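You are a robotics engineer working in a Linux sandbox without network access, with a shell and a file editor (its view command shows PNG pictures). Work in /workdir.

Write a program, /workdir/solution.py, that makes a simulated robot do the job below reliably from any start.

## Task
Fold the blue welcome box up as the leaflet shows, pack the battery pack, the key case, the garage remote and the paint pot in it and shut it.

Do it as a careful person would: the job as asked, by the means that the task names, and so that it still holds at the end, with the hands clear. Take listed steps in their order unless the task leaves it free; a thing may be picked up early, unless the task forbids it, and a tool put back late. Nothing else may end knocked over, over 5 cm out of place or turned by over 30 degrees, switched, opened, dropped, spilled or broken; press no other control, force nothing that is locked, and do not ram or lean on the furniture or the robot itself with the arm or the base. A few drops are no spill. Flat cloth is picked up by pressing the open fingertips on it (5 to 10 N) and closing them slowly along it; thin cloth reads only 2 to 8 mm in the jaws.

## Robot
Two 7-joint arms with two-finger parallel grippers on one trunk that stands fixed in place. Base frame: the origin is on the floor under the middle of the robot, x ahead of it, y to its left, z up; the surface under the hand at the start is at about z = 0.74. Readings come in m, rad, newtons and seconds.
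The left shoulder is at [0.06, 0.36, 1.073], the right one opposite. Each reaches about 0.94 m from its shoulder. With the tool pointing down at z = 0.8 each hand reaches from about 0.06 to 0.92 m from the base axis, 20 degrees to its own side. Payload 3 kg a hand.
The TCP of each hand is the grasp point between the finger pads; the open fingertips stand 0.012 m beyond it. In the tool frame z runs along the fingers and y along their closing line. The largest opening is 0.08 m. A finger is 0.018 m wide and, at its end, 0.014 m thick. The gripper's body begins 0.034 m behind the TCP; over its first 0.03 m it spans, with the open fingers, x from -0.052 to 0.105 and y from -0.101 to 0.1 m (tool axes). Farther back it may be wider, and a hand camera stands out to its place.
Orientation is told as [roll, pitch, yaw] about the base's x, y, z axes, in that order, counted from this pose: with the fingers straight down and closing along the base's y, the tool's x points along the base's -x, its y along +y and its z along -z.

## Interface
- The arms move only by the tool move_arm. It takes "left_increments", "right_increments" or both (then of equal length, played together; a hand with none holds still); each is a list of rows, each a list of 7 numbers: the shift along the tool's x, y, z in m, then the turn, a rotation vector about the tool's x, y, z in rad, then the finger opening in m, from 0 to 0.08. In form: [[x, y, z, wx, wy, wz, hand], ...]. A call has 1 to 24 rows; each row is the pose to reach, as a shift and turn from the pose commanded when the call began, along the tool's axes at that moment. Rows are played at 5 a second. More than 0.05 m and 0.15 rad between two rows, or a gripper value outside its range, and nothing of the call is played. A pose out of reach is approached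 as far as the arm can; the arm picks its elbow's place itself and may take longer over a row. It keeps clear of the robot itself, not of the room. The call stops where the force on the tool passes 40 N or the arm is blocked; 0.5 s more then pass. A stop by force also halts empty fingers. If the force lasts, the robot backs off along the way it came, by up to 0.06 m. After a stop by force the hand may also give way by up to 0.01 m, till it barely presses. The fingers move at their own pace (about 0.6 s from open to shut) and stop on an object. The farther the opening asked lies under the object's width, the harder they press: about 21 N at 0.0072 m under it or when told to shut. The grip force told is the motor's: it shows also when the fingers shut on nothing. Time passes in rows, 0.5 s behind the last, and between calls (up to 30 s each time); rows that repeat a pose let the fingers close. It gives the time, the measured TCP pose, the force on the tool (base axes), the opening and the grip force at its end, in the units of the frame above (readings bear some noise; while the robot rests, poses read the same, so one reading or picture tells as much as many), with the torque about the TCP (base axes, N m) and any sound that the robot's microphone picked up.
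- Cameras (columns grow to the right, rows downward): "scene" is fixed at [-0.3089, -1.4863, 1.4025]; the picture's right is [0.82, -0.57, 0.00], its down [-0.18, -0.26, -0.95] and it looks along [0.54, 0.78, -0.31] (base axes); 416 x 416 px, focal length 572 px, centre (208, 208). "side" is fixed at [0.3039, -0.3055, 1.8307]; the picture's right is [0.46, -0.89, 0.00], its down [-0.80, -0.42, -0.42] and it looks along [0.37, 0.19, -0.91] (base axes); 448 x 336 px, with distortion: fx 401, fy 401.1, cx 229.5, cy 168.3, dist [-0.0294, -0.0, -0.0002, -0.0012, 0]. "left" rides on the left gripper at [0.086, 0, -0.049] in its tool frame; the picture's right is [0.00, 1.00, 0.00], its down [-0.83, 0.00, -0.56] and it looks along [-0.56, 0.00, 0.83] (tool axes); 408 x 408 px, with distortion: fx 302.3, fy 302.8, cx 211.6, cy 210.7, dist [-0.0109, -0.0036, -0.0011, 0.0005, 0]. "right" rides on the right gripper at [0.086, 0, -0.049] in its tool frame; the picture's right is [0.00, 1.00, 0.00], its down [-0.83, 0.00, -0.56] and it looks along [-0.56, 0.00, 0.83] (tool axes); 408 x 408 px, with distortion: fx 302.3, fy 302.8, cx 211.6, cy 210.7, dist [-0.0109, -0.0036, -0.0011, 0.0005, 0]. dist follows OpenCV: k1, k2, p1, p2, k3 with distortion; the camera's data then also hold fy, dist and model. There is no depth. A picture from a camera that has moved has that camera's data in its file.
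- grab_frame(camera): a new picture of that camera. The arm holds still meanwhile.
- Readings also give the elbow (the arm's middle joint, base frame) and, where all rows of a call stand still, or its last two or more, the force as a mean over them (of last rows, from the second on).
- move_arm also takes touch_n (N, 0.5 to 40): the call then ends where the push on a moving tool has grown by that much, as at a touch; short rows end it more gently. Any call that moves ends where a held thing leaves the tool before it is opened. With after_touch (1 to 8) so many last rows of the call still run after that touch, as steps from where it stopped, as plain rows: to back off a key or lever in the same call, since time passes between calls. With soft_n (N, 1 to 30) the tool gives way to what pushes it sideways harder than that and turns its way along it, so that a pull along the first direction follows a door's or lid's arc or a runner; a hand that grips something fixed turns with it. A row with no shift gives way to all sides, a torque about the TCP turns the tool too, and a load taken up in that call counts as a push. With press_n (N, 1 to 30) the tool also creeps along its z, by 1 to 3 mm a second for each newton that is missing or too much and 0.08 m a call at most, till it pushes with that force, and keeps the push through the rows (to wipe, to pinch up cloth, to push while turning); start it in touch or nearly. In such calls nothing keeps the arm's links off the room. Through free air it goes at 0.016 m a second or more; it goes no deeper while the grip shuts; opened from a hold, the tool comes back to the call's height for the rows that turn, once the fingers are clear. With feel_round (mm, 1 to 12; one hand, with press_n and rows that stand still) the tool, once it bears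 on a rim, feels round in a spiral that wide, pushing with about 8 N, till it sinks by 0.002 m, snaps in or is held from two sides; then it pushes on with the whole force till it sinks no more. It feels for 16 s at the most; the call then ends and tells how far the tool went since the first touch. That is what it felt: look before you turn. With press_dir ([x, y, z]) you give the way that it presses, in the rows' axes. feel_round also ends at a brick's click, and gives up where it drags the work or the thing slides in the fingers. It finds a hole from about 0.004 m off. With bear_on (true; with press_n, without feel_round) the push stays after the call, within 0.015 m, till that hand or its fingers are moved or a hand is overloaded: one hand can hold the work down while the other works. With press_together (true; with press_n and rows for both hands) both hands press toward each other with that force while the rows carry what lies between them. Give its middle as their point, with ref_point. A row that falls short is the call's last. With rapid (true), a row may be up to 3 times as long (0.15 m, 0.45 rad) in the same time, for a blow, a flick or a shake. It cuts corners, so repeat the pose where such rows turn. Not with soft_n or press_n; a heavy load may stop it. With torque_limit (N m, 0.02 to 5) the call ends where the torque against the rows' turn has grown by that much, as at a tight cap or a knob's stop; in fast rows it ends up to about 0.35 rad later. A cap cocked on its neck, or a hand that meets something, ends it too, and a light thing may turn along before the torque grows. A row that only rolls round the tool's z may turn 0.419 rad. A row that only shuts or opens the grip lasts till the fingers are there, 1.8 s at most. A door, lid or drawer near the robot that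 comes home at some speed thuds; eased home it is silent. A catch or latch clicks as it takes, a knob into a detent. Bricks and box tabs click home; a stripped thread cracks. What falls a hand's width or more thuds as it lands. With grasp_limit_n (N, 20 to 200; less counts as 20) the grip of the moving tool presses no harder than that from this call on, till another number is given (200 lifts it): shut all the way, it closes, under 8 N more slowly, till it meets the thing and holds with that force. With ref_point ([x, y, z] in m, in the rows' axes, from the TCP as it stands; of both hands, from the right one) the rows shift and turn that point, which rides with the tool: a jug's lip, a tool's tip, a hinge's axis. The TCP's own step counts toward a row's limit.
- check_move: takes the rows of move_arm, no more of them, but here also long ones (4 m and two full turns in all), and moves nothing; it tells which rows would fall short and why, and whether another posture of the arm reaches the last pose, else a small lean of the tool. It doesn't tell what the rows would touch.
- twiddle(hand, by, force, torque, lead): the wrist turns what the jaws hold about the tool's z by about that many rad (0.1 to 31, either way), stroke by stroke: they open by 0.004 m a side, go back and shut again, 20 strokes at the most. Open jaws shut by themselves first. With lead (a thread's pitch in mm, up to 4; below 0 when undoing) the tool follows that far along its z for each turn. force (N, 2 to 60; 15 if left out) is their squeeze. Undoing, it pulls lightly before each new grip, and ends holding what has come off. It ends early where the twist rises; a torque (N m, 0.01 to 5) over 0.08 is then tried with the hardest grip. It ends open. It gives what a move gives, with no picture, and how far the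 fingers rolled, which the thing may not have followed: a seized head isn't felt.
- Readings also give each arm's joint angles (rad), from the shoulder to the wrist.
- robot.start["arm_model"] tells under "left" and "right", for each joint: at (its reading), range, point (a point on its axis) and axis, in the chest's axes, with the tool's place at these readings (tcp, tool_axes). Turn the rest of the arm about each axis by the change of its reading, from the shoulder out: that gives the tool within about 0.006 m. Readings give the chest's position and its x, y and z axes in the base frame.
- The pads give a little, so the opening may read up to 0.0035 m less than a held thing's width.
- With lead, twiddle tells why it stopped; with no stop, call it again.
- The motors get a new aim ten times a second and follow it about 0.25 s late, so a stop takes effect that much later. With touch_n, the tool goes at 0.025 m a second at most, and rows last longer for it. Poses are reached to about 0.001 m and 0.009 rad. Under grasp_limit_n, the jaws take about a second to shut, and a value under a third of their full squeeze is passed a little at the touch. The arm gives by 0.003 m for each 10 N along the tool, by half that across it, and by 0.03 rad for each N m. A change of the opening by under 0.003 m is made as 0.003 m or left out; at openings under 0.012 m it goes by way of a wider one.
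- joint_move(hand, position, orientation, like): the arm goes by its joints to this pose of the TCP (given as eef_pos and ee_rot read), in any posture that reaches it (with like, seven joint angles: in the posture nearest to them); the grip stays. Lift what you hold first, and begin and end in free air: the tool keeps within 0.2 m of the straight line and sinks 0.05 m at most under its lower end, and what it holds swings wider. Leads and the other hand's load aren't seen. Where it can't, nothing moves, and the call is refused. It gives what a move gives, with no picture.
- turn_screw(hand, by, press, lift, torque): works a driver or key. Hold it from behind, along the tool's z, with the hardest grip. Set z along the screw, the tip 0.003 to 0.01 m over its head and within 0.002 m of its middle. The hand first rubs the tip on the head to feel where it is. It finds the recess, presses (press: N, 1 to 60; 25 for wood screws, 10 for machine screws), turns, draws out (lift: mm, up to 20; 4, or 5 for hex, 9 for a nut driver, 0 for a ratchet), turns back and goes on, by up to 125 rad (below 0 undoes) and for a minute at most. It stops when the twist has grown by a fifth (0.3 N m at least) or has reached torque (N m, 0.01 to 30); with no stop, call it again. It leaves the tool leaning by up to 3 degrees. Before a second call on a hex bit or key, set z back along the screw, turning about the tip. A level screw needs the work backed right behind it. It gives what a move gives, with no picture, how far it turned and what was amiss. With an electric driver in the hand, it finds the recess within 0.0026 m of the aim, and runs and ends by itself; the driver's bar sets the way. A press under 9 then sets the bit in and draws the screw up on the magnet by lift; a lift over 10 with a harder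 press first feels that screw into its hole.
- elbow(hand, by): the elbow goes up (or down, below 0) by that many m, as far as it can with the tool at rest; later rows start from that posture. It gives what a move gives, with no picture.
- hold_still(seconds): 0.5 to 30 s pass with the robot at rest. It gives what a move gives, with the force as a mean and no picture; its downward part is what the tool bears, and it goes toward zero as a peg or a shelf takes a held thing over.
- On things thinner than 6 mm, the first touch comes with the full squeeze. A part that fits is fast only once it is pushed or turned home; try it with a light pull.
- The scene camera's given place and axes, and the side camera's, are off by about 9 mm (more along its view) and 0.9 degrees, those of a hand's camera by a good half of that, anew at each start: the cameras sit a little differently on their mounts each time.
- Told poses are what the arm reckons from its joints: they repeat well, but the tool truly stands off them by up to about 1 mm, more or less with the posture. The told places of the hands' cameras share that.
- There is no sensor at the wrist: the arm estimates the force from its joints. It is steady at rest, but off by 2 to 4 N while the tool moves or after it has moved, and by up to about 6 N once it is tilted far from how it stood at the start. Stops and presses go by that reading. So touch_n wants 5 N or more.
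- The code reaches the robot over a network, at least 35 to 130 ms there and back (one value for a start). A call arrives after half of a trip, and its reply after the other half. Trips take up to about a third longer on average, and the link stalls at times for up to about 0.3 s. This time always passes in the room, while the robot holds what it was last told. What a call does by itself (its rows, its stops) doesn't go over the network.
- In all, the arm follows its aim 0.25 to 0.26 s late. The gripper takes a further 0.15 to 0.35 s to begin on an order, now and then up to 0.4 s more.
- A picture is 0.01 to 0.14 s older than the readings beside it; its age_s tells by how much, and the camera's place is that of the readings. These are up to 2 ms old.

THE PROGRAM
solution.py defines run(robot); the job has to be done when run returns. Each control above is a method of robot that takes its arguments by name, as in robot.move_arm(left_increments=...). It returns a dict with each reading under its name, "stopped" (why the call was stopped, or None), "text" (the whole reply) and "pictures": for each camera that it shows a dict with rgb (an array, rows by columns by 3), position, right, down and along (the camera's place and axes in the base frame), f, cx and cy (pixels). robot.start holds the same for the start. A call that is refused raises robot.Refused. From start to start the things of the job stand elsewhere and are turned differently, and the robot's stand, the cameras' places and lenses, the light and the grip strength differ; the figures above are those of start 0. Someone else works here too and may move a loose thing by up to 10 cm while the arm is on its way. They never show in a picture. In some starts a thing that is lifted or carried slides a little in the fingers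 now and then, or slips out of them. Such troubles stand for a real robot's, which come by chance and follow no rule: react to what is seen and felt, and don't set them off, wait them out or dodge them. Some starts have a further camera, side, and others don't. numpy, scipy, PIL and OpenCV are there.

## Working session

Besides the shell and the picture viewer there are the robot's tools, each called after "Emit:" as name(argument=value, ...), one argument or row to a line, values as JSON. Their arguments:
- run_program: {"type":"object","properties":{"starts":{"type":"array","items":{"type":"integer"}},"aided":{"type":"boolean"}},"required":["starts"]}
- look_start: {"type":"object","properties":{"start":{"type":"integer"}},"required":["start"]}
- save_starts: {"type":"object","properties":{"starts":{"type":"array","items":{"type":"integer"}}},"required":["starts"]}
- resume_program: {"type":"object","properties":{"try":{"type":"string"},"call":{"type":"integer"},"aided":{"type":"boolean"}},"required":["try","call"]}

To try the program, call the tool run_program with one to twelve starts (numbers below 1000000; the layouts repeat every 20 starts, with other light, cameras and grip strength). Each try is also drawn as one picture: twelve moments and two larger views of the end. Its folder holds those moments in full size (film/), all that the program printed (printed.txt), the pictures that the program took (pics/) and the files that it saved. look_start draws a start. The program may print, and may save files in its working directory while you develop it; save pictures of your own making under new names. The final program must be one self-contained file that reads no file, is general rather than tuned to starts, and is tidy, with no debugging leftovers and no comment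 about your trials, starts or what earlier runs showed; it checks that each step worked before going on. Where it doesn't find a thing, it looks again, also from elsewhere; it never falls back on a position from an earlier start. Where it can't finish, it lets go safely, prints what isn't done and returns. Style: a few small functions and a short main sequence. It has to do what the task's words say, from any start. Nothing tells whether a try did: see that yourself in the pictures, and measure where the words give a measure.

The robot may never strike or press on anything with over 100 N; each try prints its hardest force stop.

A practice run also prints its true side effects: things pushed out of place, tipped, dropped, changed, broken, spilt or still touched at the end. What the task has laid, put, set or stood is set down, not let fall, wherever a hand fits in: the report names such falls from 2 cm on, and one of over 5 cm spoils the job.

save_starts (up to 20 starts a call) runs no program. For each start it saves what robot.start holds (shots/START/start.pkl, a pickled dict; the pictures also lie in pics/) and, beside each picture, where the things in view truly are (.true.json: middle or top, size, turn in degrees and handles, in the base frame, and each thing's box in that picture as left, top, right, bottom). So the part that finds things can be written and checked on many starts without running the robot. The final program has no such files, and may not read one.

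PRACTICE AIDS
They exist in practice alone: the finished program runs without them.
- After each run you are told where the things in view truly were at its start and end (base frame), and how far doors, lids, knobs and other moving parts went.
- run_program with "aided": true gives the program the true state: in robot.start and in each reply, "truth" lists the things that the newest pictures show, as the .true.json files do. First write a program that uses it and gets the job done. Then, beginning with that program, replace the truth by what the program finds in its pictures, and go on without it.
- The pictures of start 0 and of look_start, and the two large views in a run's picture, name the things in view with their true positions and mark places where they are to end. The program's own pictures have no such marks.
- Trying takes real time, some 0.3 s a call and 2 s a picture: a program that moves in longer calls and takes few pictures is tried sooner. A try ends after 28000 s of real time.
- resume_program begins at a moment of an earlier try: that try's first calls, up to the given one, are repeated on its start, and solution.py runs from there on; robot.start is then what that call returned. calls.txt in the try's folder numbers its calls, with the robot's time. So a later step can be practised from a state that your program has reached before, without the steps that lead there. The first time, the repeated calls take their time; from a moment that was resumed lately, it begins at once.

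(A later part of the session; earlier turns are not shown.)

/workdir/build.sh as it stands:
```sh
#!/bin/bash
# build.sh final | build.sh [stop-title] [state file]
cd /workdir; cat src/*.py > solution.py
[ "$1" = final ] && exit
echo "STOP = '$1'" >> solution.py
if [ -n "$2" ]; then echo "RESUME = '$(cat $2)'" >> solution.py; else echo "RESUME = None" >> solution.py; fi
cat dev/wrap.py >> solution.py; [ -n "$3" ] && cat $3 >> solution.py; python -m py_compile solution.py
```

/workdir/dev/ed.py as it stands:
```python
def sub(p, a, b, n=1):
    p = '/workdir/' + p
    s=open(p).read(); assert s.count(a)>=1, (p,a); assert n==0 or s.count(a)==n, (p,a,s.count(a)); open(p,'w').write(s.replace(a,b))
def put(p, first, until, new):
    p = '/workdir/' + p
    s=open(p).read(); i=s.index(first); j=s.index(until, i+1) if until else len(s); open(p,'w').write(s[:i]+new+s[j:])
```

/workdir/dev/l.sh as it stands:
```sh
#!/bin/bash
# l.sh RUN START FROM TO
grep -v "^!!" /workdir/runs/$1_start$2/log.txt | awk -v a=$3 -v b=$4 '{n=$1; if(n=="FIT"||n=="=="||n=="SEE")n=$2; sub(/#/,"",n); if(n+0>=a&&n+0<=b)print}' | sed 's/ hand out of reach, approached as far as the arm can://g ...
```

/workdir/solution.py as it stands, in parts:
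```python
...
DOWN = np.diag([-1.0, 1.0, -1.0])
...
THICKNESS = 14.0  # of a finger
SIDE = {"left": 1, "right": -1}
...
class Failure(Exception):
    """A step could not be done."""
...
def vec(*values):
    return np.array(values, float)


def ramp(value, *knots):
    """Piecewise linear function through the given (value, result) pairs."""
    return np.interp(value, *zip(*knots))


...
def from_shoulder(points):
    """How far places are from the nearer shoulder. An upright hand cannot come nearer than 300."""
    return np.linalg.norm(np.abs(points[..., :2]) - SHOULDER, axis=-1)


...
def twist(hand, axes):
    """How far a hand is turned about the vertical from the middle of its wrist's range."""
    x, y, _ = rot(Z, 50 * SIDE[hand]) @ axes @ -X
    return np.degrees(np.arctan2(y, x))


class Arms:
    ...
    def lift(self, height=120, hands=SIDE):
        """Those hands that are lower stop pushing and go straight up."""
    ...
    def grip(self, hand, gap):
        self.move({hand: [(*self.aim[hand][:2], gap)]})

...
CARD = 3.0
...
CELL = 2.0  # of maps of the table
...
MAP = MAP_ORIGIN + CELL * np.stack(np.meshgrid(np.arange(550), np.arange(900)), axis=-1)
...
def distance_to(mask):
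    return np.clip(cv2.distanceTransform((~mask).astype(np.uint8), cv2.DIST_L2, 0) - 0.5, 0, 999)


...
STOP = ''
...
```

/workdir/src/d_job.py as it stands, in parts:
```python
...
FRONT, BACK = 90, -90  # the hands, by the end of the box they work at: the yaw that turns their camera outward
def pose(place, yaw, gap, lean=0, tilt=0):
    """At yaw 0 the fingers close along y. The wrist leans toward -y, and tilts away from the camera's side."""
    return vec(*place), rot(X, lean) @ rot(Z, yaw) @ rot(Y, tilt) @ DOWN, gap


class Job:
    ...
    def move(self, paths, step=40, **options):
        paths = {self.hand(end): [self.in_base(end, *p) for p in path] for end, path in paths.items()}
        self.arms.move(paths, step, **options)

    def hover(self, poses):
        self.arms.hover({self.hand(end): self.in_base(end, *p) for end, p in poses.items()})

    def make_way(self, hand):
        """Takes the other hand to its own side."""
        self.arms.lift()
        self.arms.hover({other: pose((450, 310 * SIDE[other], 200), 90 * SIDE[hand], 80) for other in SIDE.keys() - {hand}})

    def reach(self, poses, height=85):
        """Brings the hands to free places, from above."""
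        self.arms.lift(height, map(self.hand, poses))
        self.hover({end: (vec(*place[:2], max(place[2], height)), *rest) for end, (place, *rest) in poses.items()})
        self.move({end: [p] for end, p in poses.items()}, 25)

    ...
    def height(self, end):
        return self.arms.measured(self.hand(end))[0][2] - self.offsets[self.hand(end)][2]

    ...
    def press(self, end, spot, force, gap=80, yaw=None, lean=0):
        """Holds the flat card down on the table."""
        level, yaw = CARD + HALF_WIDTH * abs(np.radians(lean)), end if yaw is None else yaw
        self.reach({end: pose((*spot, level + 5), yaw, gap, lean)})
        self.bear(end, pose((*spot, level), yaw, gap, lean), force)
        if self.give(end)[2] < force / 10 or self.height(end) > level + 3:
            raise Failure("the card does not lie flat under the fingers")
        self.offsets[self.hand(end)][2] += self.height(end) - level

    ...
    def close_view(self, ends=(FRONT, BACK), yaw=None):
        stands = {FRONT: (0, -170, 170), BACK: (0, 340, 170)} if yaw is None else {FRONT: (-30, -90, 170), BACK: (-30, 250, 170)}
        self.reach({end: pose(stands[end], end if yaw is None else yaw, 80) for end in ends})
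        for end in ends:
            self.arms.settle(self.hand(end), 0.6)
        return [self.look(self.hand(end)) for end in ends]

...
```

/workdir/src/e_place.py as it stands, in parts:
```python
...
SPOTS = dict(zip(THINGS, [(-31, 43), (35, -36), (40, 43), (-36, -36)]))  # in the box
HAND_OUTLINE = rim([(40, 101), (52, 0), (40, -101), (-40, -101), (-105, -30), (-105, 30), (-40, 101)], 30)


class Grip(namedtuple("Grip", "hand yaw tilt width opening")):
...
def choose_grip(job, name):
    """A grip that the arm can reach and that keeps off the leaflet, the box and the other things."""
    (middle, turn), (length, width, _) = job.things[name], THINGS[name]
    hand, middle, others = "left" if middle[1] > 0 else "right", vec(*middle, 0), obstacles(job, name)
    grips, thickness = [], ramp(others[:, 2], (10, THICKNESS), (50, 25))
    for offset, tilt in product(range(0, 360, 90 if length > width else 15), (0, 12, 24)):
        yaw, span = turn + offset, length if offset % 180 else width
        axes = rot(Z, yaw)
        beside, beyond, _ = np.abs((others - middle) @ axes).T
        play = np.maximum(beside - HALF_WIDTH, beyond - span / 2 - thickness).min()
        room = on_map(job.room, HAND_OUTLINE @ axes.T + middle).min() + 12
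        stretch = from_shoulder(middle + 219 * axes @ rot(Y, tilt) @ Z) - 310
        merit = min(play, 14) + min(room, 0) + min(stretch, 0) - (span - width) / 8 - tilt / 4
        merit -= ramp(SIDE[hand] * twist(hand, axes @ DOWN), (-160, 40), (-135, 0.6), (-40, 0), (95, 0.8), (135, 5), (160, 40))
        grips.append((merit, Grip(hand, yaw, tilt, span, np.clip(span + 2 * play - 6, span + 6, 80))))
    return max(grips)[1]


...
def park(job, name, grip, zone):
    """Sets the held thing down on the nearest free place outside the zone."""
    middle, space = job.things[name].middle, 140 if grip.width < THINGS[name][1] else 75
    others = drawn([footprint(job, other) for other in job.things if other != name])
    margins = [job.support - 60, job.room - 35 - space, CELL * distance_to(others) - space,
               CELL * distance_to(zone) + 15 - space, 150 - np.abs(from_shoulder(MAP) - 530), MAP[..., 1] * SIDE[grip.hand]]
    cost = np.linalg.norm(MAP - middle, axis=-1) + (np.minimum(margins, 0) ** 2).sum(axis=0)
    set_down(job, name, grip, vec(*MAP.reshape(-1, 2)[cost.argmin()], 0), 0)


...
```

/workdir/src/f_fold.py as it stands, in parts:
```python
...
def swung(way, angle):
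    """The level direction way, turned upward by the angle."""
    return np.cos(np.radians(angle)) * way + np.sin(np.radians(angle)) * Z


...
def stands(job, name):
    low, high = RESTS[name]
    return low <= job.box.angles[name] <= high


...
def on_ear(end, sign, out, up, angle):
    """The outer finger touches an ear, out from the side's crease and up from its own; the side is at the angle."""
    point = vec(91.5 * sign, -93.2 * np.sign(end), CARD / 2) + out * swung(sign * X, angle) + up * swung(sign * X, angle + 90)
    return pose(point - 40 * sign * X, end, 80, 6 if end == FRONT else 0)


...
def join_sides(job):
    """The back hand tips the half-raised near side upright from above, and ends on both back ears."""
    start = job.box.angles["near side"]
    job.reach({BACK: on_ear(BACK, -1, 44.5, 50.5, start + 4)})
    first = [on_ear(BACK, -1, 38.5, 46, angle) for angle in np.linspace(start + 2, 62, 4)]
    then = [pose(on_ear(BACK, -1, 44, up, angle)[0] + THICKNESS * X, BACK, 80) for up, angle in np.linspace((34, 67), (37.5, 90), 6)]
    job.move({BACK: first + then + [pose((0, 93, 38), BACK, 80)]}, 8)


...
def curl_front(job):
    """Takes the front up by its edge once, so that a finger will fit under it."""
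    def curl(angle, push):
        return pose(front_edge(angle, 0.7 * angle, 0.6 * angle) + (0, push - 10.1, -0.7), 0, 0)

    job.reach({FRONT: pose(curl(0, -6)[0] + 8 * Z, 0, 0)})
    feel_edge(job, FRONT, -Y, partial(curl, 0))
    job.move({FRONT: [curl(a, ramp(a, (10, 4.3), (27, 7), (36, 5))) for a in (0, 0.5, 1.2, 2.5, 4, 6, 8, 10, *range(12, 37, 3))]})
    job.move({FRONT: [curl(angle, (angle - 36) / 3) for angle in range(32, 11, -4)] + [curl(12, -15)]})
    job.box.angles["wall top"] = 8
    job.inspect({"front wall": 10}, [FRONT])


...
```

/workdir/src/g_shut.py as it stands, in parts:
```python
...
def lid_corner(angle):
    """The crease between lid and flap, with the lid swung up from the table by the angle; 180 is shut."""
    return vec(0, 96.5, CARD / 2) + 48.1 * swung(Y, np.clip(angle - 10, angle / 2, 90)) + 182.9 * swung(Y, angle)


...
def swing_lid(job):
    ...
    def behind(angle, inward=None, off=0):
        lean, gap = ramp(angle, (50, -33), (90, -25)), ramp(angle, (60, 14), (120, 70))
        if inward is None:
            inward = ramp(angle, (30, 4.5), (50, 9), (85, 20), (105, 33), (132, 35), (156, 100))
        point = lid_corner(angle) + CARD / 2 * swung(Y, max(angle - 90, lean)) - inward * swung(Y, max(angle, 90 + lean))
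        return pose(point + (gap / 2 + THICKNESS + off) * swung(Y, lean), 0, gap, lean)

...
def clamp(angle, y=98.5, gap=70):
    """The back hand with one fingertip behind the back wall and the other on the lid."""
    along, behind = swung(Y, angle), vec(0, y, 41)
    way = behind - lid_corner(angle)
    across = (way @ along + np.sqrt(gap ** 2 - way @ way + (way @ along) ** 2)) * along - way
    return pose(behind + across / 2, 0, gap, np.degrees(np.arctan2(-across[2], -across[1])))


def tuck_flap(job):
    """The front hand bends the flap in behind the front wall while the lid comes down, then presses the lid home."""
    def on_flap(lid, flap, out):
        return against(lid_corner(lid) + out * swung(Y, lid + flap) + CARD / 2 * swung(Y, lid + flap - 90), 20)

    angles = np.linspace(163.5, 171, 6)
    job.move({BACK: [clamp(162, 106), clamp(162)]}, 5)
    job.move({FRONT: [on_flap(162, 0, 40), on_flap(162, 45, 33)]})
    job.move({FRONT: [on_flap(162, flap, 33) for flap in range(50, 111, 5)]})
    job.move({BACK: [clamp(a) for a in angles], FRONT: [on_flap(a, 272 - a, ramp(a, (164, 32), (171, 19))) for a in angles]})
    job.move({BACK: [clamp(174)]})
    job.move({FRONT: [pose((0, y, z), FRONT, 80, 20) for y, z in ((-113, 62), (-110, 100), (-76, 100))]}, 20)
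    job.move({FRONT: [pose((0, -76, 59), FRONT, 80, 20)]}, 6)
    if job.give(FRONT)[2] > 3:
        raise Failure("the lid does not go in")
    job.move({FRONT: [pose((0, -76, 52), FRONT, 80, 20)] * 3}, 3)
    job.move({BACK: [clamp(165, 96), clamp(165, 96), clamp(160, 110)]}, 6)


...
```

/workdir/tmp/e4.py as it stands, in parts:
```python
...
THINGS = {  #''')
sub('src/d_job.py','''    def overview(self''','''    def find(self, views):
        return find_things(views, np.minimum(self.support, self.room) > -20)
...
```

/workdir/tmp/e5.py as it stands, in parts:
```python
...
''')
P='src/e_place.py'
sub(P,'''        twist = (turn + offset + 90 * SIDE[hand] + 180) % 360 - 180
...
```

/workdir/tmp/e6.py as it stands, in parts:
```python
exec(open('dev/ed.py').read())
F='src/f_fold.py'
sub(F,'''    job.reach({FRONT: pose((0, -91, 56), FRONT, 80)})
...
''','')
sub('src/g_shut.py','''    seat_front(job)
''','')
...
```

```bash
cd /workdir && cat dev/wrap.py
```

```text
# ======== dev wrapper
import pickle, base64, zlib, sys, traceback
np.set_printoptions(suppress=True, precision=1, linewidth=200)
ONCE = False
LOG = open('log.txt', 'w'); SEEN = {}; CALLS = [0]; JOB = []; TRUTH = {}
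def log(*a): print(*a, file=LOG, flush=True)
def fm(v, k=1): return ','.join('%.*f' % (k, x) for x in v)
FLAT = {'back wall': [(0, 120.8), (0, 96.5)], 'front wall': [(0, -120.9), (0, -96.5)], 'inner wall': [(0, -175), (0, -151.4)], 'lid': [(0, 236.3), (0, 144.6)], 'lid flap': [(0, 347.2), (0, 327.5)], 'wall top': [(0, -148.3), (0, -144.5)]}
for n_, sg_ in (('left', -1), ('right', 1)):
    FLAT.update({n_ + ' back ear': [(sg_ * 115.5, 120.1), (sg_ * 116.3, 93.1)], n_ + ' front ear': [(sg_ * 115.6, -122.4), (sg_ * 116.3, -93.2)], n_ + ' lid wing': [(sg_ * 106, 239.4), (sg_ * 87, 236.4)], n_ + ' side': [(sg_ * 115.6, 0), (sg_ * 91.5, 0)]})
PARENT = {'inner wall': 'wall top', 'wall top': 'front wall', 'lid': 'back wall', 'lid flap': 'lid', 'left lid wing': 'lid', 'right lid wing': 'lid', 'left back ear': 'left side', 'left front ear': 'left side', 'right back ear': 'right side', 'right front ear': 'right side'}
def true_pose(P):
    A, Bq = [], []
    def flat(n): return n is None or (n in P and abs(P[n]['now']) < 2 and flat(PARENT.get(n)))
    for n, t in P.items():
        if n in FLAT and flat(PARENT.get(n)):
            A.append(FLAT[n][1]); Bq.append(t['pivot'][:2])
            if flat(n): A.append(FLAT[n][0]); Bq.append(t['centre'][:2])
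    if len(A) < 3: return None
    A = np.array(A) @ [1, 1j]; Bq = np.array(Bq) @ [1000, 1000j]
    w = np.sum((Bq - Bq.mean()) * np.conj(A - A.mean())); w /= abs(w); o = Bq.mean() - w * A.mean()
    return np.array([o.real, o.imag, (np.degrees(np.angle(w)) + 90) % 180 - 90])
def short(n): return ''.join(w[0] for w in n.split())
def changes(rep):
    P = {t['name'].replace('blue welcome box ', ''): t for t in rep.get('truth', [])}; TRUTH.update(P); out = []
    for n, t in sorted(P.items()):
        if 'now' in t and abs(t['now'] - SEEN.get(n, 0)) > 0.9:
            SEEN[n] = t['now']; out.append('%s=%.0f' % (short(n), t['now']))
    p = true_pose(P)
    if p is not None and (np.abs(p - SEEN.get('p', 0)) > (.8, .8, .25)).any(): SEEN['p'] = p; out.append('@' + fm(p))
    return out
class Spy:
    def __init__(s, robot): s.r = robot; s.start = robot.start; s.Refused = robot.Refused
    def __getattr__(s, name):
        def call(**kw):
            CALLS[0] += 1; rep = getattr(s.r, name)(**kw)
            if name != 'grab_frame': TRUTH.clear()
            s.notes = getattr(s, '__dict__').get('notes', []) + changes(rep)
            if name != 'grab_frame': s.notes += [l[:150] for l in rep['text'].split('\n') if l and not l.startswith(('clock', 'left_', 'right_', 'chest', 'right joints', 'left joints', 'stops so'))]
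            return rep
        return call
def stats(): return '| before: gap %d#%d wall %d#%d j6 ' % (*SEEN.pop('gap', (0, 0)), *SEEN.pop('wall', (0, 0))) + fm([SEEN.pop('j6' + h, 0) for h in SIDE], 2)
def balls(m, q):
    R, o, P, A = np.eye(3), np.zeros(3), [], []
    for at, p, a, v in zip(m['at'], m['point'], m['axis'], q):
        P.append(R @ (1000 * np.array(p)) + o); A.append(R @ a); T = rot(A[-1], np.degrees(v - at)); R = T @ R; o = P[-1] + T @ (o - P[-1])
    W, s, f = P[5], -A[5], A[4]
    L = [(W - 12 * s, W + 88 * s, 44), (W + 90 * s, W + 200 * f + 50 * s, 32), (W + 230 * f, W + 340 * f, 57), (P[3] - 50 * A[3], P[3] + 50 * A[3], 60), (P[6] + 10 * A[6], P[6] + 145 * A[6], 45)]
    return np.vstack([np.c_[np.linspace(a, b, 8), [r] * 8] for a, b, r in L])
_move = Arms.move
def move_(self, paths, step=40, **kw):
    try: _move(self, paths, step, **kw)
    finally:
        if paths and JOB:
            j = JOB[0]; b = j.box; names = [f.name for f in traceback.extract_stack()[:-1] if f.name not in ('move', 'inspect_', 'close_view')]
            notes = self.robot.__dict__.pop('notes', [])
            if notes or names[-1] not in ('lift', 'hover', 'reach'):
                log('  #%d' % CALLS[0], names[-1], *['%s[%s d%s F%s g%.0f]' % (h[0].upper(), fm(b.from_base(self.aim[h][0]), 0), fm(self.give(h) @ b.axes()), fm(self.reply[h + '_force'] @ b.axes(), 0), self.gap(h)) for h in paths], *notes)
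            A, B = (balls(self.robot.start['arm_model'][h], self.reply[h + '_joint angles']) for h in SIDE)
            SEEN['gap'] = min(SEEN.get('gap', (999, 0)), (int((np.linalg.norm(A[:, None, :3] - B[:, :3], axis=2) - A[:, 3:] - B[:, 3]).min()), CALLS[0]))
            SEEN['wall'] = max(SEEN.get('wall', (0, 0)), (int((A[:, 1] + A[:, 3]).max()), CALLS[0]))
            for h in SIDE:
                SEEN['j6' + h] = min(SEEN.get('j6' + h, 9), self.reply[h + '_joint angles'][5])
Arms.move = move_
_fit = Job.fit
def fit_(self, views):
    before = dict(self.box.angles); ok = _fit(self, views); p = true_pose(TRUTH); hits = [v.outline(self.box)[1] < 1.5 for v in views]
    def tn(n):
        m = {'near': 'left', 'far': 'right'} if self.box.lid_side > 0 else {'near': 'right', 'far': 'left'}
        return ' '.join({**m, 'wing': 'lid wing', 'flap': 'lid flap'}.get(w, w) for w in n.split())
    log(' FIT #%d' % CALLS[0], ok, fm(self.box.place), '' if p is None else 'err ' + fm(self.box.place - p), *['%d/%d' % (h.sum(), len(h)) for h in hits],
        *['%s=%.0f%s' % (short(tn(n)), a, '(%.0f)' % TRUTH[tn(n)]['now'] if tn(n) in TRUTH else '') for n, a in self.box.angles.items() if a != 0])
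    ims = []
    for v in views:
        im = v.picture['rgb'][..., ::-1].copy(); some, miss = v.outline(self.box)
        for q, e in zip(v.edges(self.box)[some], miss): im[int(round(q[1])), int(round(q[0]))] = (0, 255, 0) if e < 1.5 else (0, 0, 255)
        ims.append(im)
    cv2.imwrite('fit%03d.jpg' % CALLS[0], np.hstack(ims), [cv2.IMWRITE_JPEG_QUALITY, 93])
    return ok
Job.fit = fit_
_ready = bare_share
def bare_share(job, name, hand):
    share = _ready(job, name, hand); m, t = job.things[name][0], TRUTH.get(name)
    log(' SEE #%d' % CALLS[0], name, '%.2f' % share, t and 'err ' + fm([*(m[:2] - 1000 * np.array(t['centre'][:2])), (job.things[name][1] - t['yaw'] + 45) % 90 - 45]))
    return share
_init = Job.__init__
def init_(self, robot):
    _init(self, robot); JOB.append(self)
    if RESUME:
        S = pickle.loads(zlib.decompress(base64.b64decode(RESUME))); CALLS[0] = S['calls']; SEEN['skip'] = S['title']
        self.box.__dict__.update(S['box']); self.arms.aim = S['aim']; self.arms.readings = S['readings']; self.__dict__.update(S['job'])
        self.things = {n: Thing(*t[:2]) for n, t in self.things.items()}
        self.support, self.room = [CELL * (distance_to(~m) - distance_to(m)) for m in S['maps']]
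Job.__init__ = init_
_attempt = attempt
def attempt(job, title, *a):
    if SEEN.get('skip', title) != title: return True
    SEEN.pop('skip', None)
    log('== #%d t%.0f' % (CALLS[0], job.arms.reply['clock']), title, 'off', *[fm(o) for o in job.offsets.values()], stats())
    if job.room is not None:
        S = dict(calls=CALLS[0], title=title, box=job.box.__dict__, aim=job.arms.aim, readings=job.arms.readings, maps=[job.support > 0, job.room > 0], job={k: v for k, v in job.__dict__.items() if k not in ('robot', 'arms', 'box', 'support', 'room')})
        S['job']['things'] = {n: tuple(t) for n, t in job.things.items()}
        open('state%03d.txt' % CALLS[0], 'w').write(base64.b64encode(zlib.compress(pickle.dumps(S))).decode())
    if STOP and title.startswith(STOP): return False
    if ONCE and not title.startswith(('find', 'make', 'pack')):
        try: a[0](job); return True
        except Failure: let_go(job); return False
    return _attempt(job, title, *a)
_finit = Failure.__init__
def finit_(self, *a): _finit(self, *a); log('!! #%d' % CALLS[0], *a, *[fm(JOB[0].arms.reply[h + '_joint angles'], 2) for h in SIDE])
Failure.__init__ = finit_
_run = run
def run(robot):
    _run(Spy(robot)); log('== END #%d t%.0f' % (CALLS[0], JOB[0].arms.reply['clock']), stats())
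```

```bash
cd /workdir && for s in 35 36 37; do n=$(grep '^!!' runs/062_start$s/log.txt | grep between | head -1 | awk '{print $2}' | tr -d '#'); echo "== $s at $n"; dev/l.sh 062 $s $((n-7)) $((n+2)); done
```

```text
== 35 at 68
  #62 approach R[-216,-125,32 d-0.4,-0.1,0.2 F-2,1,1 g80]
 SEE #63 garage remote 0.00 err -0.4,0.2,-0.0
  #64 lower R[-216,-125,6 d0.3,-0.2,0.0 F-1,1,2 g80]
  #65 grip R[-216,-125,6 d0.3,-0.4,0.2 F-1,1,2 g33]
  #66 pick_up R[-216,-125,75 d-0.5,0.0,0.0 F1,-2,-0 g33]
  #68 hover R[-355,-322,75 d-0.0,0.4,0.3 F-2,-1,2 g0] stopped in row 9 (right hand): the held thing left the tool
== 36 at 379
  #373 approach L[124,463,32 d-0.2,0.8,-1.0 F-0,-0,0 g80]
 SEE #374 battery pack 0.01 err -0.7,2.5,-0.3
  #375 lower L[124,463,6 d-0.6,0.9,-1.3 F-2,-0,1 g80]
  #376 grip L[124,463,6 d-0.6,0.9,-1.3 F-2,-0,1 g53]
  #378 pick_up L[124,463,75 d0.4,0.4,-0.2 F-0,0,1 g0] stopped in row 3 (left hand): the held thing left the tool
== 37 at 429
  #423 approach R[47,-367,32 d0.2,0.4,-0.2 F0,2,0 g80]
 SEE #424 garage remote 0.00 err 0.8,1.0,0.2
  #425 lower R[47,-367,6 d0.4,0.3,-0.3 F1,0,0 g80]
  #426 grip R[47,-367,6 d0.5,0.3,0.0 F1,1,0 g33]
  #427 pick_up R[47,-367,75 d-0.5,0.6,-0.6 F1,1,-2 g33]
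  #429 hover R[40,43,75 d-0.0,0.2,0.6 F1,0,1 g0] stopped in row 3 (right hand): the held thing left the tool
```

```bash
cd /workdir && cp -r src tmp/src062 && cat > tmp/tidy.py <<'EOF'
exec(open('dev/ed.py').read())
sub('src/d_job.py', '''        self.arms.lift()
        self.arms.hover({other: pose((450, 310 * SIDE[other], 200), 90 * SIDE[hand], 80) for other in SIDE.keys() - {hand}})
''', '''        other = "left" if hand == "right" else "right"
        self.arms.lift()
        self.arms.hover({other: pose((450, 310 * SIDE[other], 200), 90 * SIDE[hand], 80)})
''')
sub('src/d_job.py', '''        stands = {FRONT: (0, -170, 170), BACK: (0, 340, 170)} if yaw is None else {FRONT: (-30, -90, 170), BACK: (-30, 250, 170)}
        self.reach({end: pose(stands[end], end if yaw is None else yaw, 80) for end in ends})
''', '''        stands = {FRONT: (0, -170), BACK: (0, 340)} if yaw is None else {FRONT: (-30, -90), BACK: (-30, 250)}
        self.reach({end: pose((*stands[end], 170), end if yaw is None else yaw, 80) for end in ends})
''')
sub('src/e_place.py', '''        merit -= ramp(SIDE[hand] * twist(hand, axes @ DOWN), (-160, 40), (-135, 0.6), (-40, 0), (95, 0.8), (135, 5), (160, 40))
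''', '''        merit -= ramp(SIDE[hand] * twist(hand, axes @ DOWN), *WRIST_STRAIN)
''')
sub('src/e_place.py', '''(-105, 30), (-40, 101)], 30)
''', '''(-105, 30), (-40, 101)], 30)
WRIST_STRAIN = (-160, 40), (-135, 0.6), (-40, 0), (95, 0.8), (135, 5), (160, 40)  # by the hand's twist
''')
sub('src/e_place.py', '''    margins = [job.support - 60, job.room - 35 - space, CELL * distance_to(others) - space,
               CELL * distance_to(zone) + 15 - space, 150 - np.abs(from_shoulder(MAP) - 530), MAP[..., 1] * SIDE[grip.hand]]
''', '''    margins = [job.support - 60, job.room - 35 - space,
               CELL * distance_to(others) - space, CELL * distance_to(zone) + 15 - space,
               150 - np.abs(from_shoulder(MAP) - 530), MAP[..., 1] * SIDE[grip.hand]]
''')
sub('src/f_fold.py', '''    point = vec(91.5 * sign, -93.2 * np.sign(end), CARD / 2) + out * swung(sign * X, angle) + up * swung(sign * X, angle + 90)
''', '''    corner = vec(91.5 * sign, -93.2 * np.sign(end), CARD / 2)
    point = corner + out * swung(sign * X, angle) + up * swung(sign * X, angle + 90)
''')
sub('src/f_fold.py', '''    then = [pose(on_ear(BACK, -1, 44, up, angle)[0] + THICKNESS * X, BACK, 80) for up, angle in np.linspace((34, 67), (37.5, 90), 6)]
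''', '''    then = [pose(on_ear(BACK, -1, 44, up, angle)[0] + THICKNESS * X, BACK, 80)
            for up, angle in np.linspace((34, 67), (37.5, 90), 6)]
''')
sub('src/f_fold.py', '''    job.move({FRONT: [curl(a, ramp(a, (10, 4.3), (27, 7), (36, 5))) for a in (0, 0.5, 1.2, 2.5, 4, 6, 8, 10, *range(12, 37, 3))]})
''', '''    angles = 0, 0.5, 1.2, 2.5, 4, 6, 8, 10, *range(12, 37, 3)
    job.move({FRONT: [curl(angle, ramp(angle, (10, 4.3), (27, 7), (36, 5))) for angle in angles]})
''')
sub('src/g_shut.py', '''        point = lid_corner(angle) + CARD / 2 * swung(Y, max(angle - 90, lean)) - inward * swung(Y, max(angle, 90 + lean))
''', '''        corner = lid_corner(angle) + CARD / 2 * swung(Y, max(angle - 90, lean))
        point = corner - inward * swung(Y, max(angle, 90 + lean))
''')
sub('src/g_shut.py', '''    job.move({BACK: [clamp(a) for a in angles], FRONT: [on_flap(a, 272 - a, ramp(a, (164, 32), (171, 19))) for a in angles]})
''', '''    job.move({BACK: [clamp(angle) for angle in angles],
              FRONT: [on_flap(angle, 272 - angle, ramp(angle, (164, 32), (171, 19))) for angle in angles]})
''')
EOF
python tmp/tidy.py && ./build.sh final && awk 'length>120 {print FILENAME": "FNR": "length}' solution.py; python -m pyflakes solution.py 2>&1 | head; python -m pycodestyle --max-line-length=120 solution.py 2>&1 | head; for d in runs/062_start*; do echo $d; grep '^==' $d/log.txt | sed 's/ |.*//' | sed -n '4p;9p;24p'; done; cat dev/stock.py; grep '^==' runs/062_start38/log.txt | sed 's/ off.*//' | tr '\n' ';'
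```

```text
python3.13: No module named pyflakes
python3.13: No module named pycodestyle
runs/062_start34
== #60 t86 slide the blank off -0.0,1.0,-0.1 0.0,0.0,0.2
== #215 t335 crease the wings off 0.1,-0.4,-0.1 0.1,-0.7,0.1
== END #455 t709
runs/062_start35
== #108 t155 slide the blank off 0.0,0.0,-0.1 -0.5,0.7,0.3
== #290 t449 crease the wings off -0.0,-1.0,0.0 -0.5,1.6,-0.0
== END #538 t855
runs/062_start36
== #76 t112 slide the blank off 0.0,0.0,-0.5 -0.1,-1.0,0.2
== #238 t372 crease the wings off -0.0,-0.5,-0.4 -0.1,-2.7,-0.2
== END #515 t801
runs/062_start37
== #72 t100 slide the blank off 0.0,0.0,-0.1 -0.1,-0.7,0.0
== #241 t372 crease the wings off -0.1,-2.0,-0.1 -0.1,-0.4,-0.1
== END #524 t819
runs/062_start38
== #75 t114 slide the blank off 0.0,0.0,0.2 0.1,-0.2,0.1
== #240 t377 crease the wings off -0.0,0.2,0.1 0.1,-1.7,-0.3
== END #491 t775
runs/062_start39
== #57 t86 slide the blank off 0.0,0.0,-0.3 0.2,0.9,0.5
== #232 t376 crease the wings off 0.0,0.3,-0.1 0.1,-0.1,0.2
== END #481 t778

_steps = steps
def steps(job):
    for h in SIDE: job.arms.resync(h, job.arms.gap(h))
    if job.box.angles['inner wall']: job.box.locked = (*WALLS, *EARS, "wall top", "inner wall")
    let_go(job); take_stock(job); log('things', job.things)
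    return _steps(job)
== #0 t0 find the blank;== #17 t22 make room;== #53 t78 fold the near front ear;== #75 t114 slide the blank;== #88 t134 fold the far front ear;== #111 t170 fold the near back ear;== #134 t207 fold the far back ear;== #157 t244 fold the walls;== #240 t377 crease the wings;== #269 t427 press the tabs home;== #275 t434 slide the box aside;== #288 t456 fold the flap;== #312 t492 fold the near wing;== #329 t524 fold the far wing;== #346 t554 slide the box back;== #359 t577 press the tabs home;== #364 t584 pack the battery pack;== #390 t617 pack the key case;== #410 t647 pack the garage remote;== #431 t676 pack the paint pot;== #451 t705 crease the back wall;== #463 t726 press the tabs home;== #468 t733 shut the lid;== END #491 t775 | before: gap 82#482 wall 553#472 j6 0.22,0.17;
```

```bash
cd /workdir && cat > tmp/e.py <<'EOF'
exec(open('dev/ed.py').read())
sub('src/d_job.py', 'or self.height(end) > level + 3:', 'or not -2 < self.height(end) - level < 3:')
EOF
python tmp/e.py
cat > dev/mkinject.py <<'EOF'
import sys
run = sys.argv[1]; cases = [a.split(':') for a in sys.argv[2:]]   # kind:call:clock
states = {float(t): (kind, open(f'/workdir/runs/{run}/state{int(c):03d}.txt').read()) for kind, c, t in cases}
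open('/workdir/tmp/inject.py', 'w').write(f'''
STATES = {states!r}
def once(name):
    real = globals()[name]
    def fake(job):
        globals()[name] = real
        raise Failure("injected before " + name)
    globals()[name] = fake
_run2, _steps = run, steps
def run(robot):
    global RESUME, STOP, KIND
    KIND, RESUME = STATES[min(STATES, key=lambda t: abs(t - robot.start['clock']))]
    if KIND == 'moved': STOP = 'fold the far back'
    elif KIND in ('latch_front', 'roll_front', 'join_sides'): STOP = 'crease the wings'; once(KIND)
    elif KIND in globals(): once(KIND)
    _run2(robot)
def steps(job):
    if KIND == 'moved': job.box.place = job.box.place + (35, -50, 4)
    return _steps(job)
''')
EOF
python dev/mkinject.py 062_start38 moved:53:78 latch_front:157:244 tuck_flap:468:733 && ./build.sh '' '' tmp/inject.py && tail -25 solution.py | cut -c1-100
```

```text
_finit = Failure.__init__
def finit_(self, *a): _finit(self, *a); log('!! #%d' % CALLS[0], *a, *[fm(JOB[0].arms.reply[h + '_jo
Failure.__init__ = finit_
_run = run
def run(robot):
    _run(Spy(robot)); log('== END #%d t%.0f' % (CALLS[0], JOB[0].arms.reply['clock']), stats())

STATES = {78.0: ('moved', 'eJzt022s5nl91/GZnWVvcNk0IUAjSR2rwSURqhiarRLnhK2Rcth15QEa6wbOzJ7ZM+7szDhzR
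def once(name):
    real = globals()[name]
    def fake(job):
        globals()[name] = real
        raise Failure("injected before " + name)
    globals()[name] = fake
_run2, _steps = run, steps
def run(robot):
    global RESUME, STOP, KIND
    KIND, RESUME = STATES[min(STATES, key=lambda t: abs(t - robot.start['clock']))]
    if KIND == 'moved': STOP = 'fold the far back'
    elif KIND in ('latch_front', 'roll_front', 'join_sides'): STOP = 'crease the wings'; once(KIND)
    elif KIND in globals(): once(KIND)
    _run2(robot)
def steps(job):
    if KIND == 'moved': job.box.place = job.box.place + (35, -50, 4)
    return _steps(job)
```

Emit:
resume_program(
  try="062_start38",
  call=53,
  aided=true,
)

```text
start 38: the program ran to its end; ended at 240 s after 104 calls; force stops 0; side effects: none; picture: runs/063_start38/film.png
truly, at the start (base frame, m): blue welcome box middle [0.564, -0.051, 0.741], turned 31.0 degrees; battery pack middle [0.589, 0.476, 0.748], turned -47.0 degrees; blue welcome box inside top [0.563, -0.05, 0.743], turned 31.0 degrees; key case middle [0.721, -0.334, 0.749], turned 112.0 degrees; garage remote middle [0.533, -0.327, 0.748], turned 29.0 degrees; paint pot middle [0.539, 0.326, 0.75], turned -153.0 degrees; blue welcome box right lid wing middle [0.533, 0.209, 0.741], turned to 0.0 degrees (shut 90.0, open 0.0); blue welcome box left front ear middle [0.527, -0.216, 0.741], turned to -0.0 degrees (shut 90.0, open 0.0); blue welcome box lid middle [0.444, 0.152, 0.741], turned to -0.0 degrees (shut 90.0, open 0.0); blue welcome box right back ear middle [0.602, 0.111, 0.741], turned to 0.0 degrees (shut 90.0, open 0.0); blue welcome box lid flap middle [0.387, 0.247, 0.741], turned to 0.0 degrees (shut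 90.0, open 0.0); blue welcome box back wall middle [0.502, 0.052, 0.741], turned to -0.0 degrees (shut 90.0, open 0.0); blue welcome box left side middle [0.465, -0.11, 0.741], turned to 0.0 degrees (shut 90.0, open 0.0); blue welcome box wall top middle [0.64, -0.179, 0.741], turned to -0.0 degrees (shut 90.0, open 0.0); blue welcome box inner wall middle [0.653, -0.202, 0.741], turned to 0.0 degrees (shut 90.0, open 0.0); blue welcome box front wall middle [0.626, -0.155, 0.741], turned to -0.0 degrees (shut 90.0, open 0.0)
truly, at the end (base frame, m): blue welcome box middle [0.53, -0.04, 0.742], turned 0.0 degrees; battery pack middle [0.589, 0.476, 0.748], turned -47.0 degrees; blue welcome box inside top [0.53, -0.038, 0.743], turned 0.0 degrees; key case middle [0.721, -0.334, 0.749], turned 112.0 degrees; garage remote middle [0.534, -0.394, 0.748], turned 0.0 degrees; paint pot middle [0.502, 0.421, 0.75], turned -153.0 degrees; blue welcome box inner wall middle [0.531, -0.215, 0.742], turned to -0.0 degrees (shut 90.0, open 0.0); blue welcome box lid flap middle [0.528, 0.307, 0.741], turned to -0.0 degrees (shut 90.0, open 0.0); blue welcome box wall top middle [0.531, -0.188, 0.742], turned to 0.6 degrees (shut 90.0, open 0.0); blue welcome box front wall middle [0.53, -0.161, 0.742], turned to -0.1 degrees (shut 90.0, open 0.0); blue welcome box right front ear middle [0.646, -0.133, 0.771], turned to 89.3 degrees (shut 90.0, open 0.0); blue welcome box left front ear middle [0.415, -0.134, 0.771], turned to 89.8 degrees (shut 90.0, open 0.0); blue welcome box lid middle [0.528, 0.196, 0.741], turned to 0.0 degrees (shut 90.0, open 0.0); blue welcome box right lid wing middle [0.634, 0.2, 0.742], turned to 0.2 degrees (shut 90.0, open 0.0); blue welcome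 box left lid wing middle [0.423, 0.199, 0.742], turned to 0.2 degrees (shut 90.0, open 0.0); blue welcome box right side middle [0.645, -0.039, 0.742], turned to -0.0 degrees (shut 90.0, open 0.0)
truly, parts that move: blue welcome box right lid wing turns from 90 (shut) to 0 (open) degrees: 0 at the start, 0 to 0.2 on the way, 0.2 at the end; blue welcome box left front ear turns from 90 (shut) to 0 (open) degrees: -0 at the start, -0 to 169.5 on the way, 89.8 at the end; blue welcome box lid turns from 90 (shut) to 0 (open) degrees: -0 at the start, -0.1 to 0.2 on the way, 0 at the end; blue welcome box right back ear turns from 90 (shut) to 0 (open) degrees: 0 at the start, 0 to 0 on the way, 0 at the end; blue welcome box lid flap turns from 90 (shut) to 0 (open) degrees: 0 at the start, 0 to 0 on the way, -0 at the end; blue welcome box back wall turns from 90 (shut) to 0 (open) degrees: -0 at the start, -0.2 to 0.1 on the way, 0 at the end; blue welcome box left side turns from 90 (shut) to 0 (open) degrees: 0 at the start, 0 to 0.1 on the way, 0 at the end; blue welcome box wall top turns from 90 (shut) to 0 (open) degrees: -0 at the start, -0 to 0.6 on the way, 0.6 at the end
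Could not fold the near front ear: the card does not lie flat under the fingers.
Not done: fold the far back ear, fold the walls, crease the wings, press the tabs home, slide the box aside, fold the flap, fold the near wing, fold the far wing, slide the box back, pack the battery pack, pack the key case, pack the garage remote, pack the paint pot, crease the back wall, shut the lid
```

Emit:
resume_program(
  try="062_start38",
  call=157,
  aided=true,
)

```text
start 38: the program ran to its end; ended at 460 s after 133 calls; force stops 0; side effects: none; picture: runs/064_start38/film.png
truly, at the start (base frame, m): blue welcome box middle [0.564, -0.051, 0.741], turned 31.0 degrees; battery pack middle [0.589, 0.476, 0.748], turned -47.0 degrees; blue welcome box inside top [0.563, -0.05, 0.743], turned 31.0 degrees; key case middle [0.721, -0.334, 0.749], turned 112.0 degrees; garage remote middle [0.533, -0.327, 0.748], turned 29.0 degrees; paint pot middle [0.539, 0.326, 0.75], turned -153.0 degrees; blue welcome box right lid wing middle [0.533, 0.209, 0.741], turned to 0.0 degrees (shut 90.0, open 0.0); blue welcome box left front ear middle [0.527, -0.216, 0.741], turned to -0.0 degrees (shut 90.0, open 0.0); blue welcome box lid middle [0.444, 0.152, 0.741], turned to -0.0 degrees (shut 90.0, open 0.0); blue welcome box right back ear middle [0.602, 0.111, 0.741], turned to 0.0 degrees (shut 90.0, open 0.0); blue welcome box lid flap middle [0.387, 0.247, 0.741], turned to 0.0 degrees (shut 90.0, open 0.0); blue welcome box back wall middle [0.502, 0.052, 0.741], turned to -0.0 degrees (shut 90.0, open 0.0); blue welcome box left side middle [0.465, -0.11, 0.741], turned to 0.0 degrees (shut 90.0, open 0.0); blue welcome box wall top middle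 [0.64, -0.179, 0.741], turned to -0.0 degrees (shut 90.0, open 0.0); blue welcome box inner wall middle [0.653, -0.202, 0.741], turned to 0.0 degrees (shut 90.0, open 0.0); blue welcome box front wall middle [0.626, -0.155, 0.741], turned to -0.0 degrees (shut 90.0, open 0.0)
truly, at the end (base frame, m): blue welcome box middle [0.531, -0.053, 0.741], turned 0.0 degrees; battery pack middle [0.589, 0.476, 0.748], turned -47.0 degrees; blue welcome box inside top [0.531, -0.051, 0.743], turned 0.0 degrees; key case middle [0.721, -0.334, 0.749], turned 112.0 degrees; garage remote middle [0.534, -0.394, 0.748], turned 0.0 degrees; paint pot middle [0.502, 0.421, 0.75], turned -153.0 degrees; blue welcome box wall top middle [0.531, -0.147, 0.79], turned to 84.4 degrees (shut 90.0, open 0.0); blue welcome box front wall middle [0.531, -0.15, 0.766], turned to 89.4 degrees (shut 90.0, open 0.0); blue welcome box inner wall middle [0.531, -0.143, 0.767], turned to 94.7 degrees (shut 90.0, open 0.0); blue welcome box lid flap middle [0.532, 0.294, 0.742], turned to 0.2 degrees (shut 90.0, open 0.0); blue welcome box right front ear middle [0.594, -0.147, 0.766], turned to 89.6 degrees (shut 90.0, open 0.0); blue welcome box left front ear middle [0.468, -0.146, 0.766], turned to 89.6 degrees (shut 90.0, open 0.0); blue welcome box lid middle [0.532, 0.183, 0.741], turned to -0.0 degrees (shut 90.0, open 0.0); blue welcome box right lid wing middle [0.638, 0.186, 0.742], turned to 0.1 degrees (shut 90.0, open 0.0); blue welcome box left lid wing middle [0.426, 0.187, 0.742], turned to 0.2 degrees (shut 90.0, open 0.0); blue welcome box right side middle [0.623, -0.053, 0.766], turned to 88.9 degrees (shut 90.0, open 0.0)
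truly, parts that move: blue welcome box right lid wing turns from 90 (shut) to 0 (open) degrees: 0 at the start, 0 to 0.2 on the way, 0.1 at the end; blue welcome box left front ear turns from 90 (shut) to 0 (open) degrees: -0 at the start, -0 to 169.1 on the way, 89.6 at the end; blue welcome box lid turns from 90 (shut) to 0 (open) degrees: -0 at the start, -0.2 to 0.2 on the way, -0 at the end; blue welcome box right back ear turns from 90 (shut) to 0 (open) degrees: 0 at the start, 0 to 168.9 on the way, 89.1 at the end; blue welcome box lid flap turns from 90 (shut) to 0 (open) degrees: 0 at the start, 0 to 0.3 on the way, 0.2 at the end; blue welcome box back wall turns from 90 (shut) to 0 (open) degrees: -0 at the start, -0.2 to 1.2 on the way, 0 at the end; blue welcome box left side turns from 90 (shut) to 0 (open) degrees: 0 at the start, 0 to 92 on the way, 88.9 at the end; blue welcome box wall top turns from 90 (shut) to 0 (open) degrees: -0 at the start, -0 to 84.4 on the way, 84.4 at the end
Could not fold the walls: injected before latch_front.
Not done: crease the wings, press the tabs home, slide the box aside, fold the flap, fold the near wing, fold the far wing, slide the box back, pack the battery pack, pack the key case, pack the garage remote, pack the paint pot, crease the back wall, shut the lid
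```

Emit:
resume_program(
  try="062_start38",
  call=468,
  aided=true,
)

```text
start 38: the program ran to its end; ended at 788 s after 30 calls; force stops 0; side effects: none; picture: runs/065_start38/film.png
truly, at the start (base frame, m): blue welcome box middle [0.564, -0.051, 0.741], turned 31.0 degrees; battery pack middle [0.589, 0.476, 0.748], turned -47.0 degrees; blue welcome box inside top [0.563, -0.05, 0.743], turned 31.0 degrees; key case middle [0.721, -0.334, 0.749], turned 112.0 degrees; garage remote middle [0.533, -0.327, 0.748], turned 29.0 degrees; paint pot middle [0.539, 0.326, 0.75], turned -153.0 degrees; blue welcome box right lid wing middle [0.533, 0.209, 0.741], turned to 0.0 degrees (shut 90.0, open 0.0); blue welcome box left front ear middle [0.527, -0.216, 0.741], turned to -0.0 degrees (shut 90.0, open 0.0); blue welcome box lid middle [0.444, 0.152, 0.741], turned to -0.0 degrees (shut 90.0, open 0.0); blue welcome box right back ear middle [0.602, 0.111, 0.741], turned to 0.0 degrees (shut 90.0, open 0.0); blue welcome box lid flap middle [0.387, 0.247, 0.741], turned to 0.0 degrees (shut 90.0, open 0.0); blue welcome box back wall middle [0.502, 0.052, 0.741], turned to -0.0 degrees (shut 90.0, open 0.0); blue welcome box left side middle [0.465, -0.11, 0.741], turned to 0.0 degrees (shut 90.0, open 0.0); blue welcome box wall top middle [0.64, -0.179, 0.741], turned to -0.0 degrees (shut 90.0, open 0.0); blue welcome box inner wall middle [0.653, -0.202, 0.741], turned to 0.0 degrees (shut 90.0, open 0.0); blue welcome box front wall middle [0.626, -0.155, 0.741], turned to -0.0 degrees (shut 90.0, open 0.0)
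truly, at the end (base frame, m): blue welcome box middle [0.529, -0.045, 0.741], turned 0.0 degrees; battery pack middle [0.498, -0.001, 0.751], turned -91.0 degrees; blue welcome box inside top [0.529, -0.043, 0.743], turned 0.0 degrees; key case middle [0.564, -0.081, 0.752], turned 90.0 degrees; garage remote middle [0.569, -0.003, 0.751], turned 0.0 degrees; paint pot middle [0.494, -0.08, 0.753], turned -153.0 degrees; blue welcome box left lid wing middle [0.444, 0.099, 0.87], turned to 91.5 degrees (shut 90.0, open 0.0); blue welcome box left side middle [0.437, -0.044, 0.766], turned to 89.0 degrees (shut 90.0, open 0.0); blue welcome box left back ear middle [0.465, 0.049, 0.766], turned to 89.8 degrees (shut 90.0, open 0.0); blue welcome box left front ear middle [0.466, -0.138, 0.766], turned to 89.6 degrees (shut 90.0, open 0.0); leaflet middle [0.945, 0.045, 0.873], turned -89.0 degrees; blue welcome box lid middle [0.53, 0.116, 0.861], turned to 28.2 degrees (shut 90.0, open 0.0); blue welcome box lid flap middle [0.53, 0.132, 0.963], turned to 57.6 degrees (shut 90.0, open 0.0); blue welcome box wall top middle [0.529, -0.138, 0.79], turned to 86.9 degrees (shut 90.0, open 0.0); blue welcome box inner wall middle [0.529, -0.134, 0.766], turned to 92.2 degrees (shut 90.0, open 0.0); blue welcome box front wall middle [0.529, -0.142, 0.766], turned to 89.4 degrees (shut 90.0, open 0.0)
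truly, parts that move: blue welcome box right lid wing turns from 90 (shut) to 0 (open) degrees: 0 at the start, 0 to 172 on the way, 91.5 at the end; blue welcome box left front ear turns from 90 (shut) to 0 (open) degrees: -0 at the start, -0 to 90.9 on the way, 89.6 at the end; blue welcome box lid turns from 90 (shut) to 0 (open) degrees: -0 at the start, -2.3 to 64.8 on the way, 28.2 at the end; blue welcome box right back ear turns from 90 (shut) to 0 (open) degrees: 0 at the start, 0 to 90.1 on the way, 90 at the end; blue welcome box lid flap turns from 90 (shut) to 0 (open) degrees: 0 at the start, 0 to 109.5 on the way, 57.6 at the end; blue welcome box back wall turns from 90 (shut) to 0 (open) degrees: -0 at the start, -0.1 to 90.5 on the way, 43.4 at the end; blue welcome box left side turns from 90 (shut) to 0 (open) degrees: 0 at the start, 0 to 92 on the way, 89 at the end; blue welcome box wall top turns from 90 (shut) to 0 (open) degrees: -0 at the start, -0 to 88.4 on the way, 86.9 at the end
Could not shut the lid: injected before tuck_flap.
Could not shut the lid: the box does not look as it should.
Could not shut the lid: a pose is out of the right hand's reach.
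Could not shut the lid: a pose is out of the right hand's reach.
Not done: shut the lid
```

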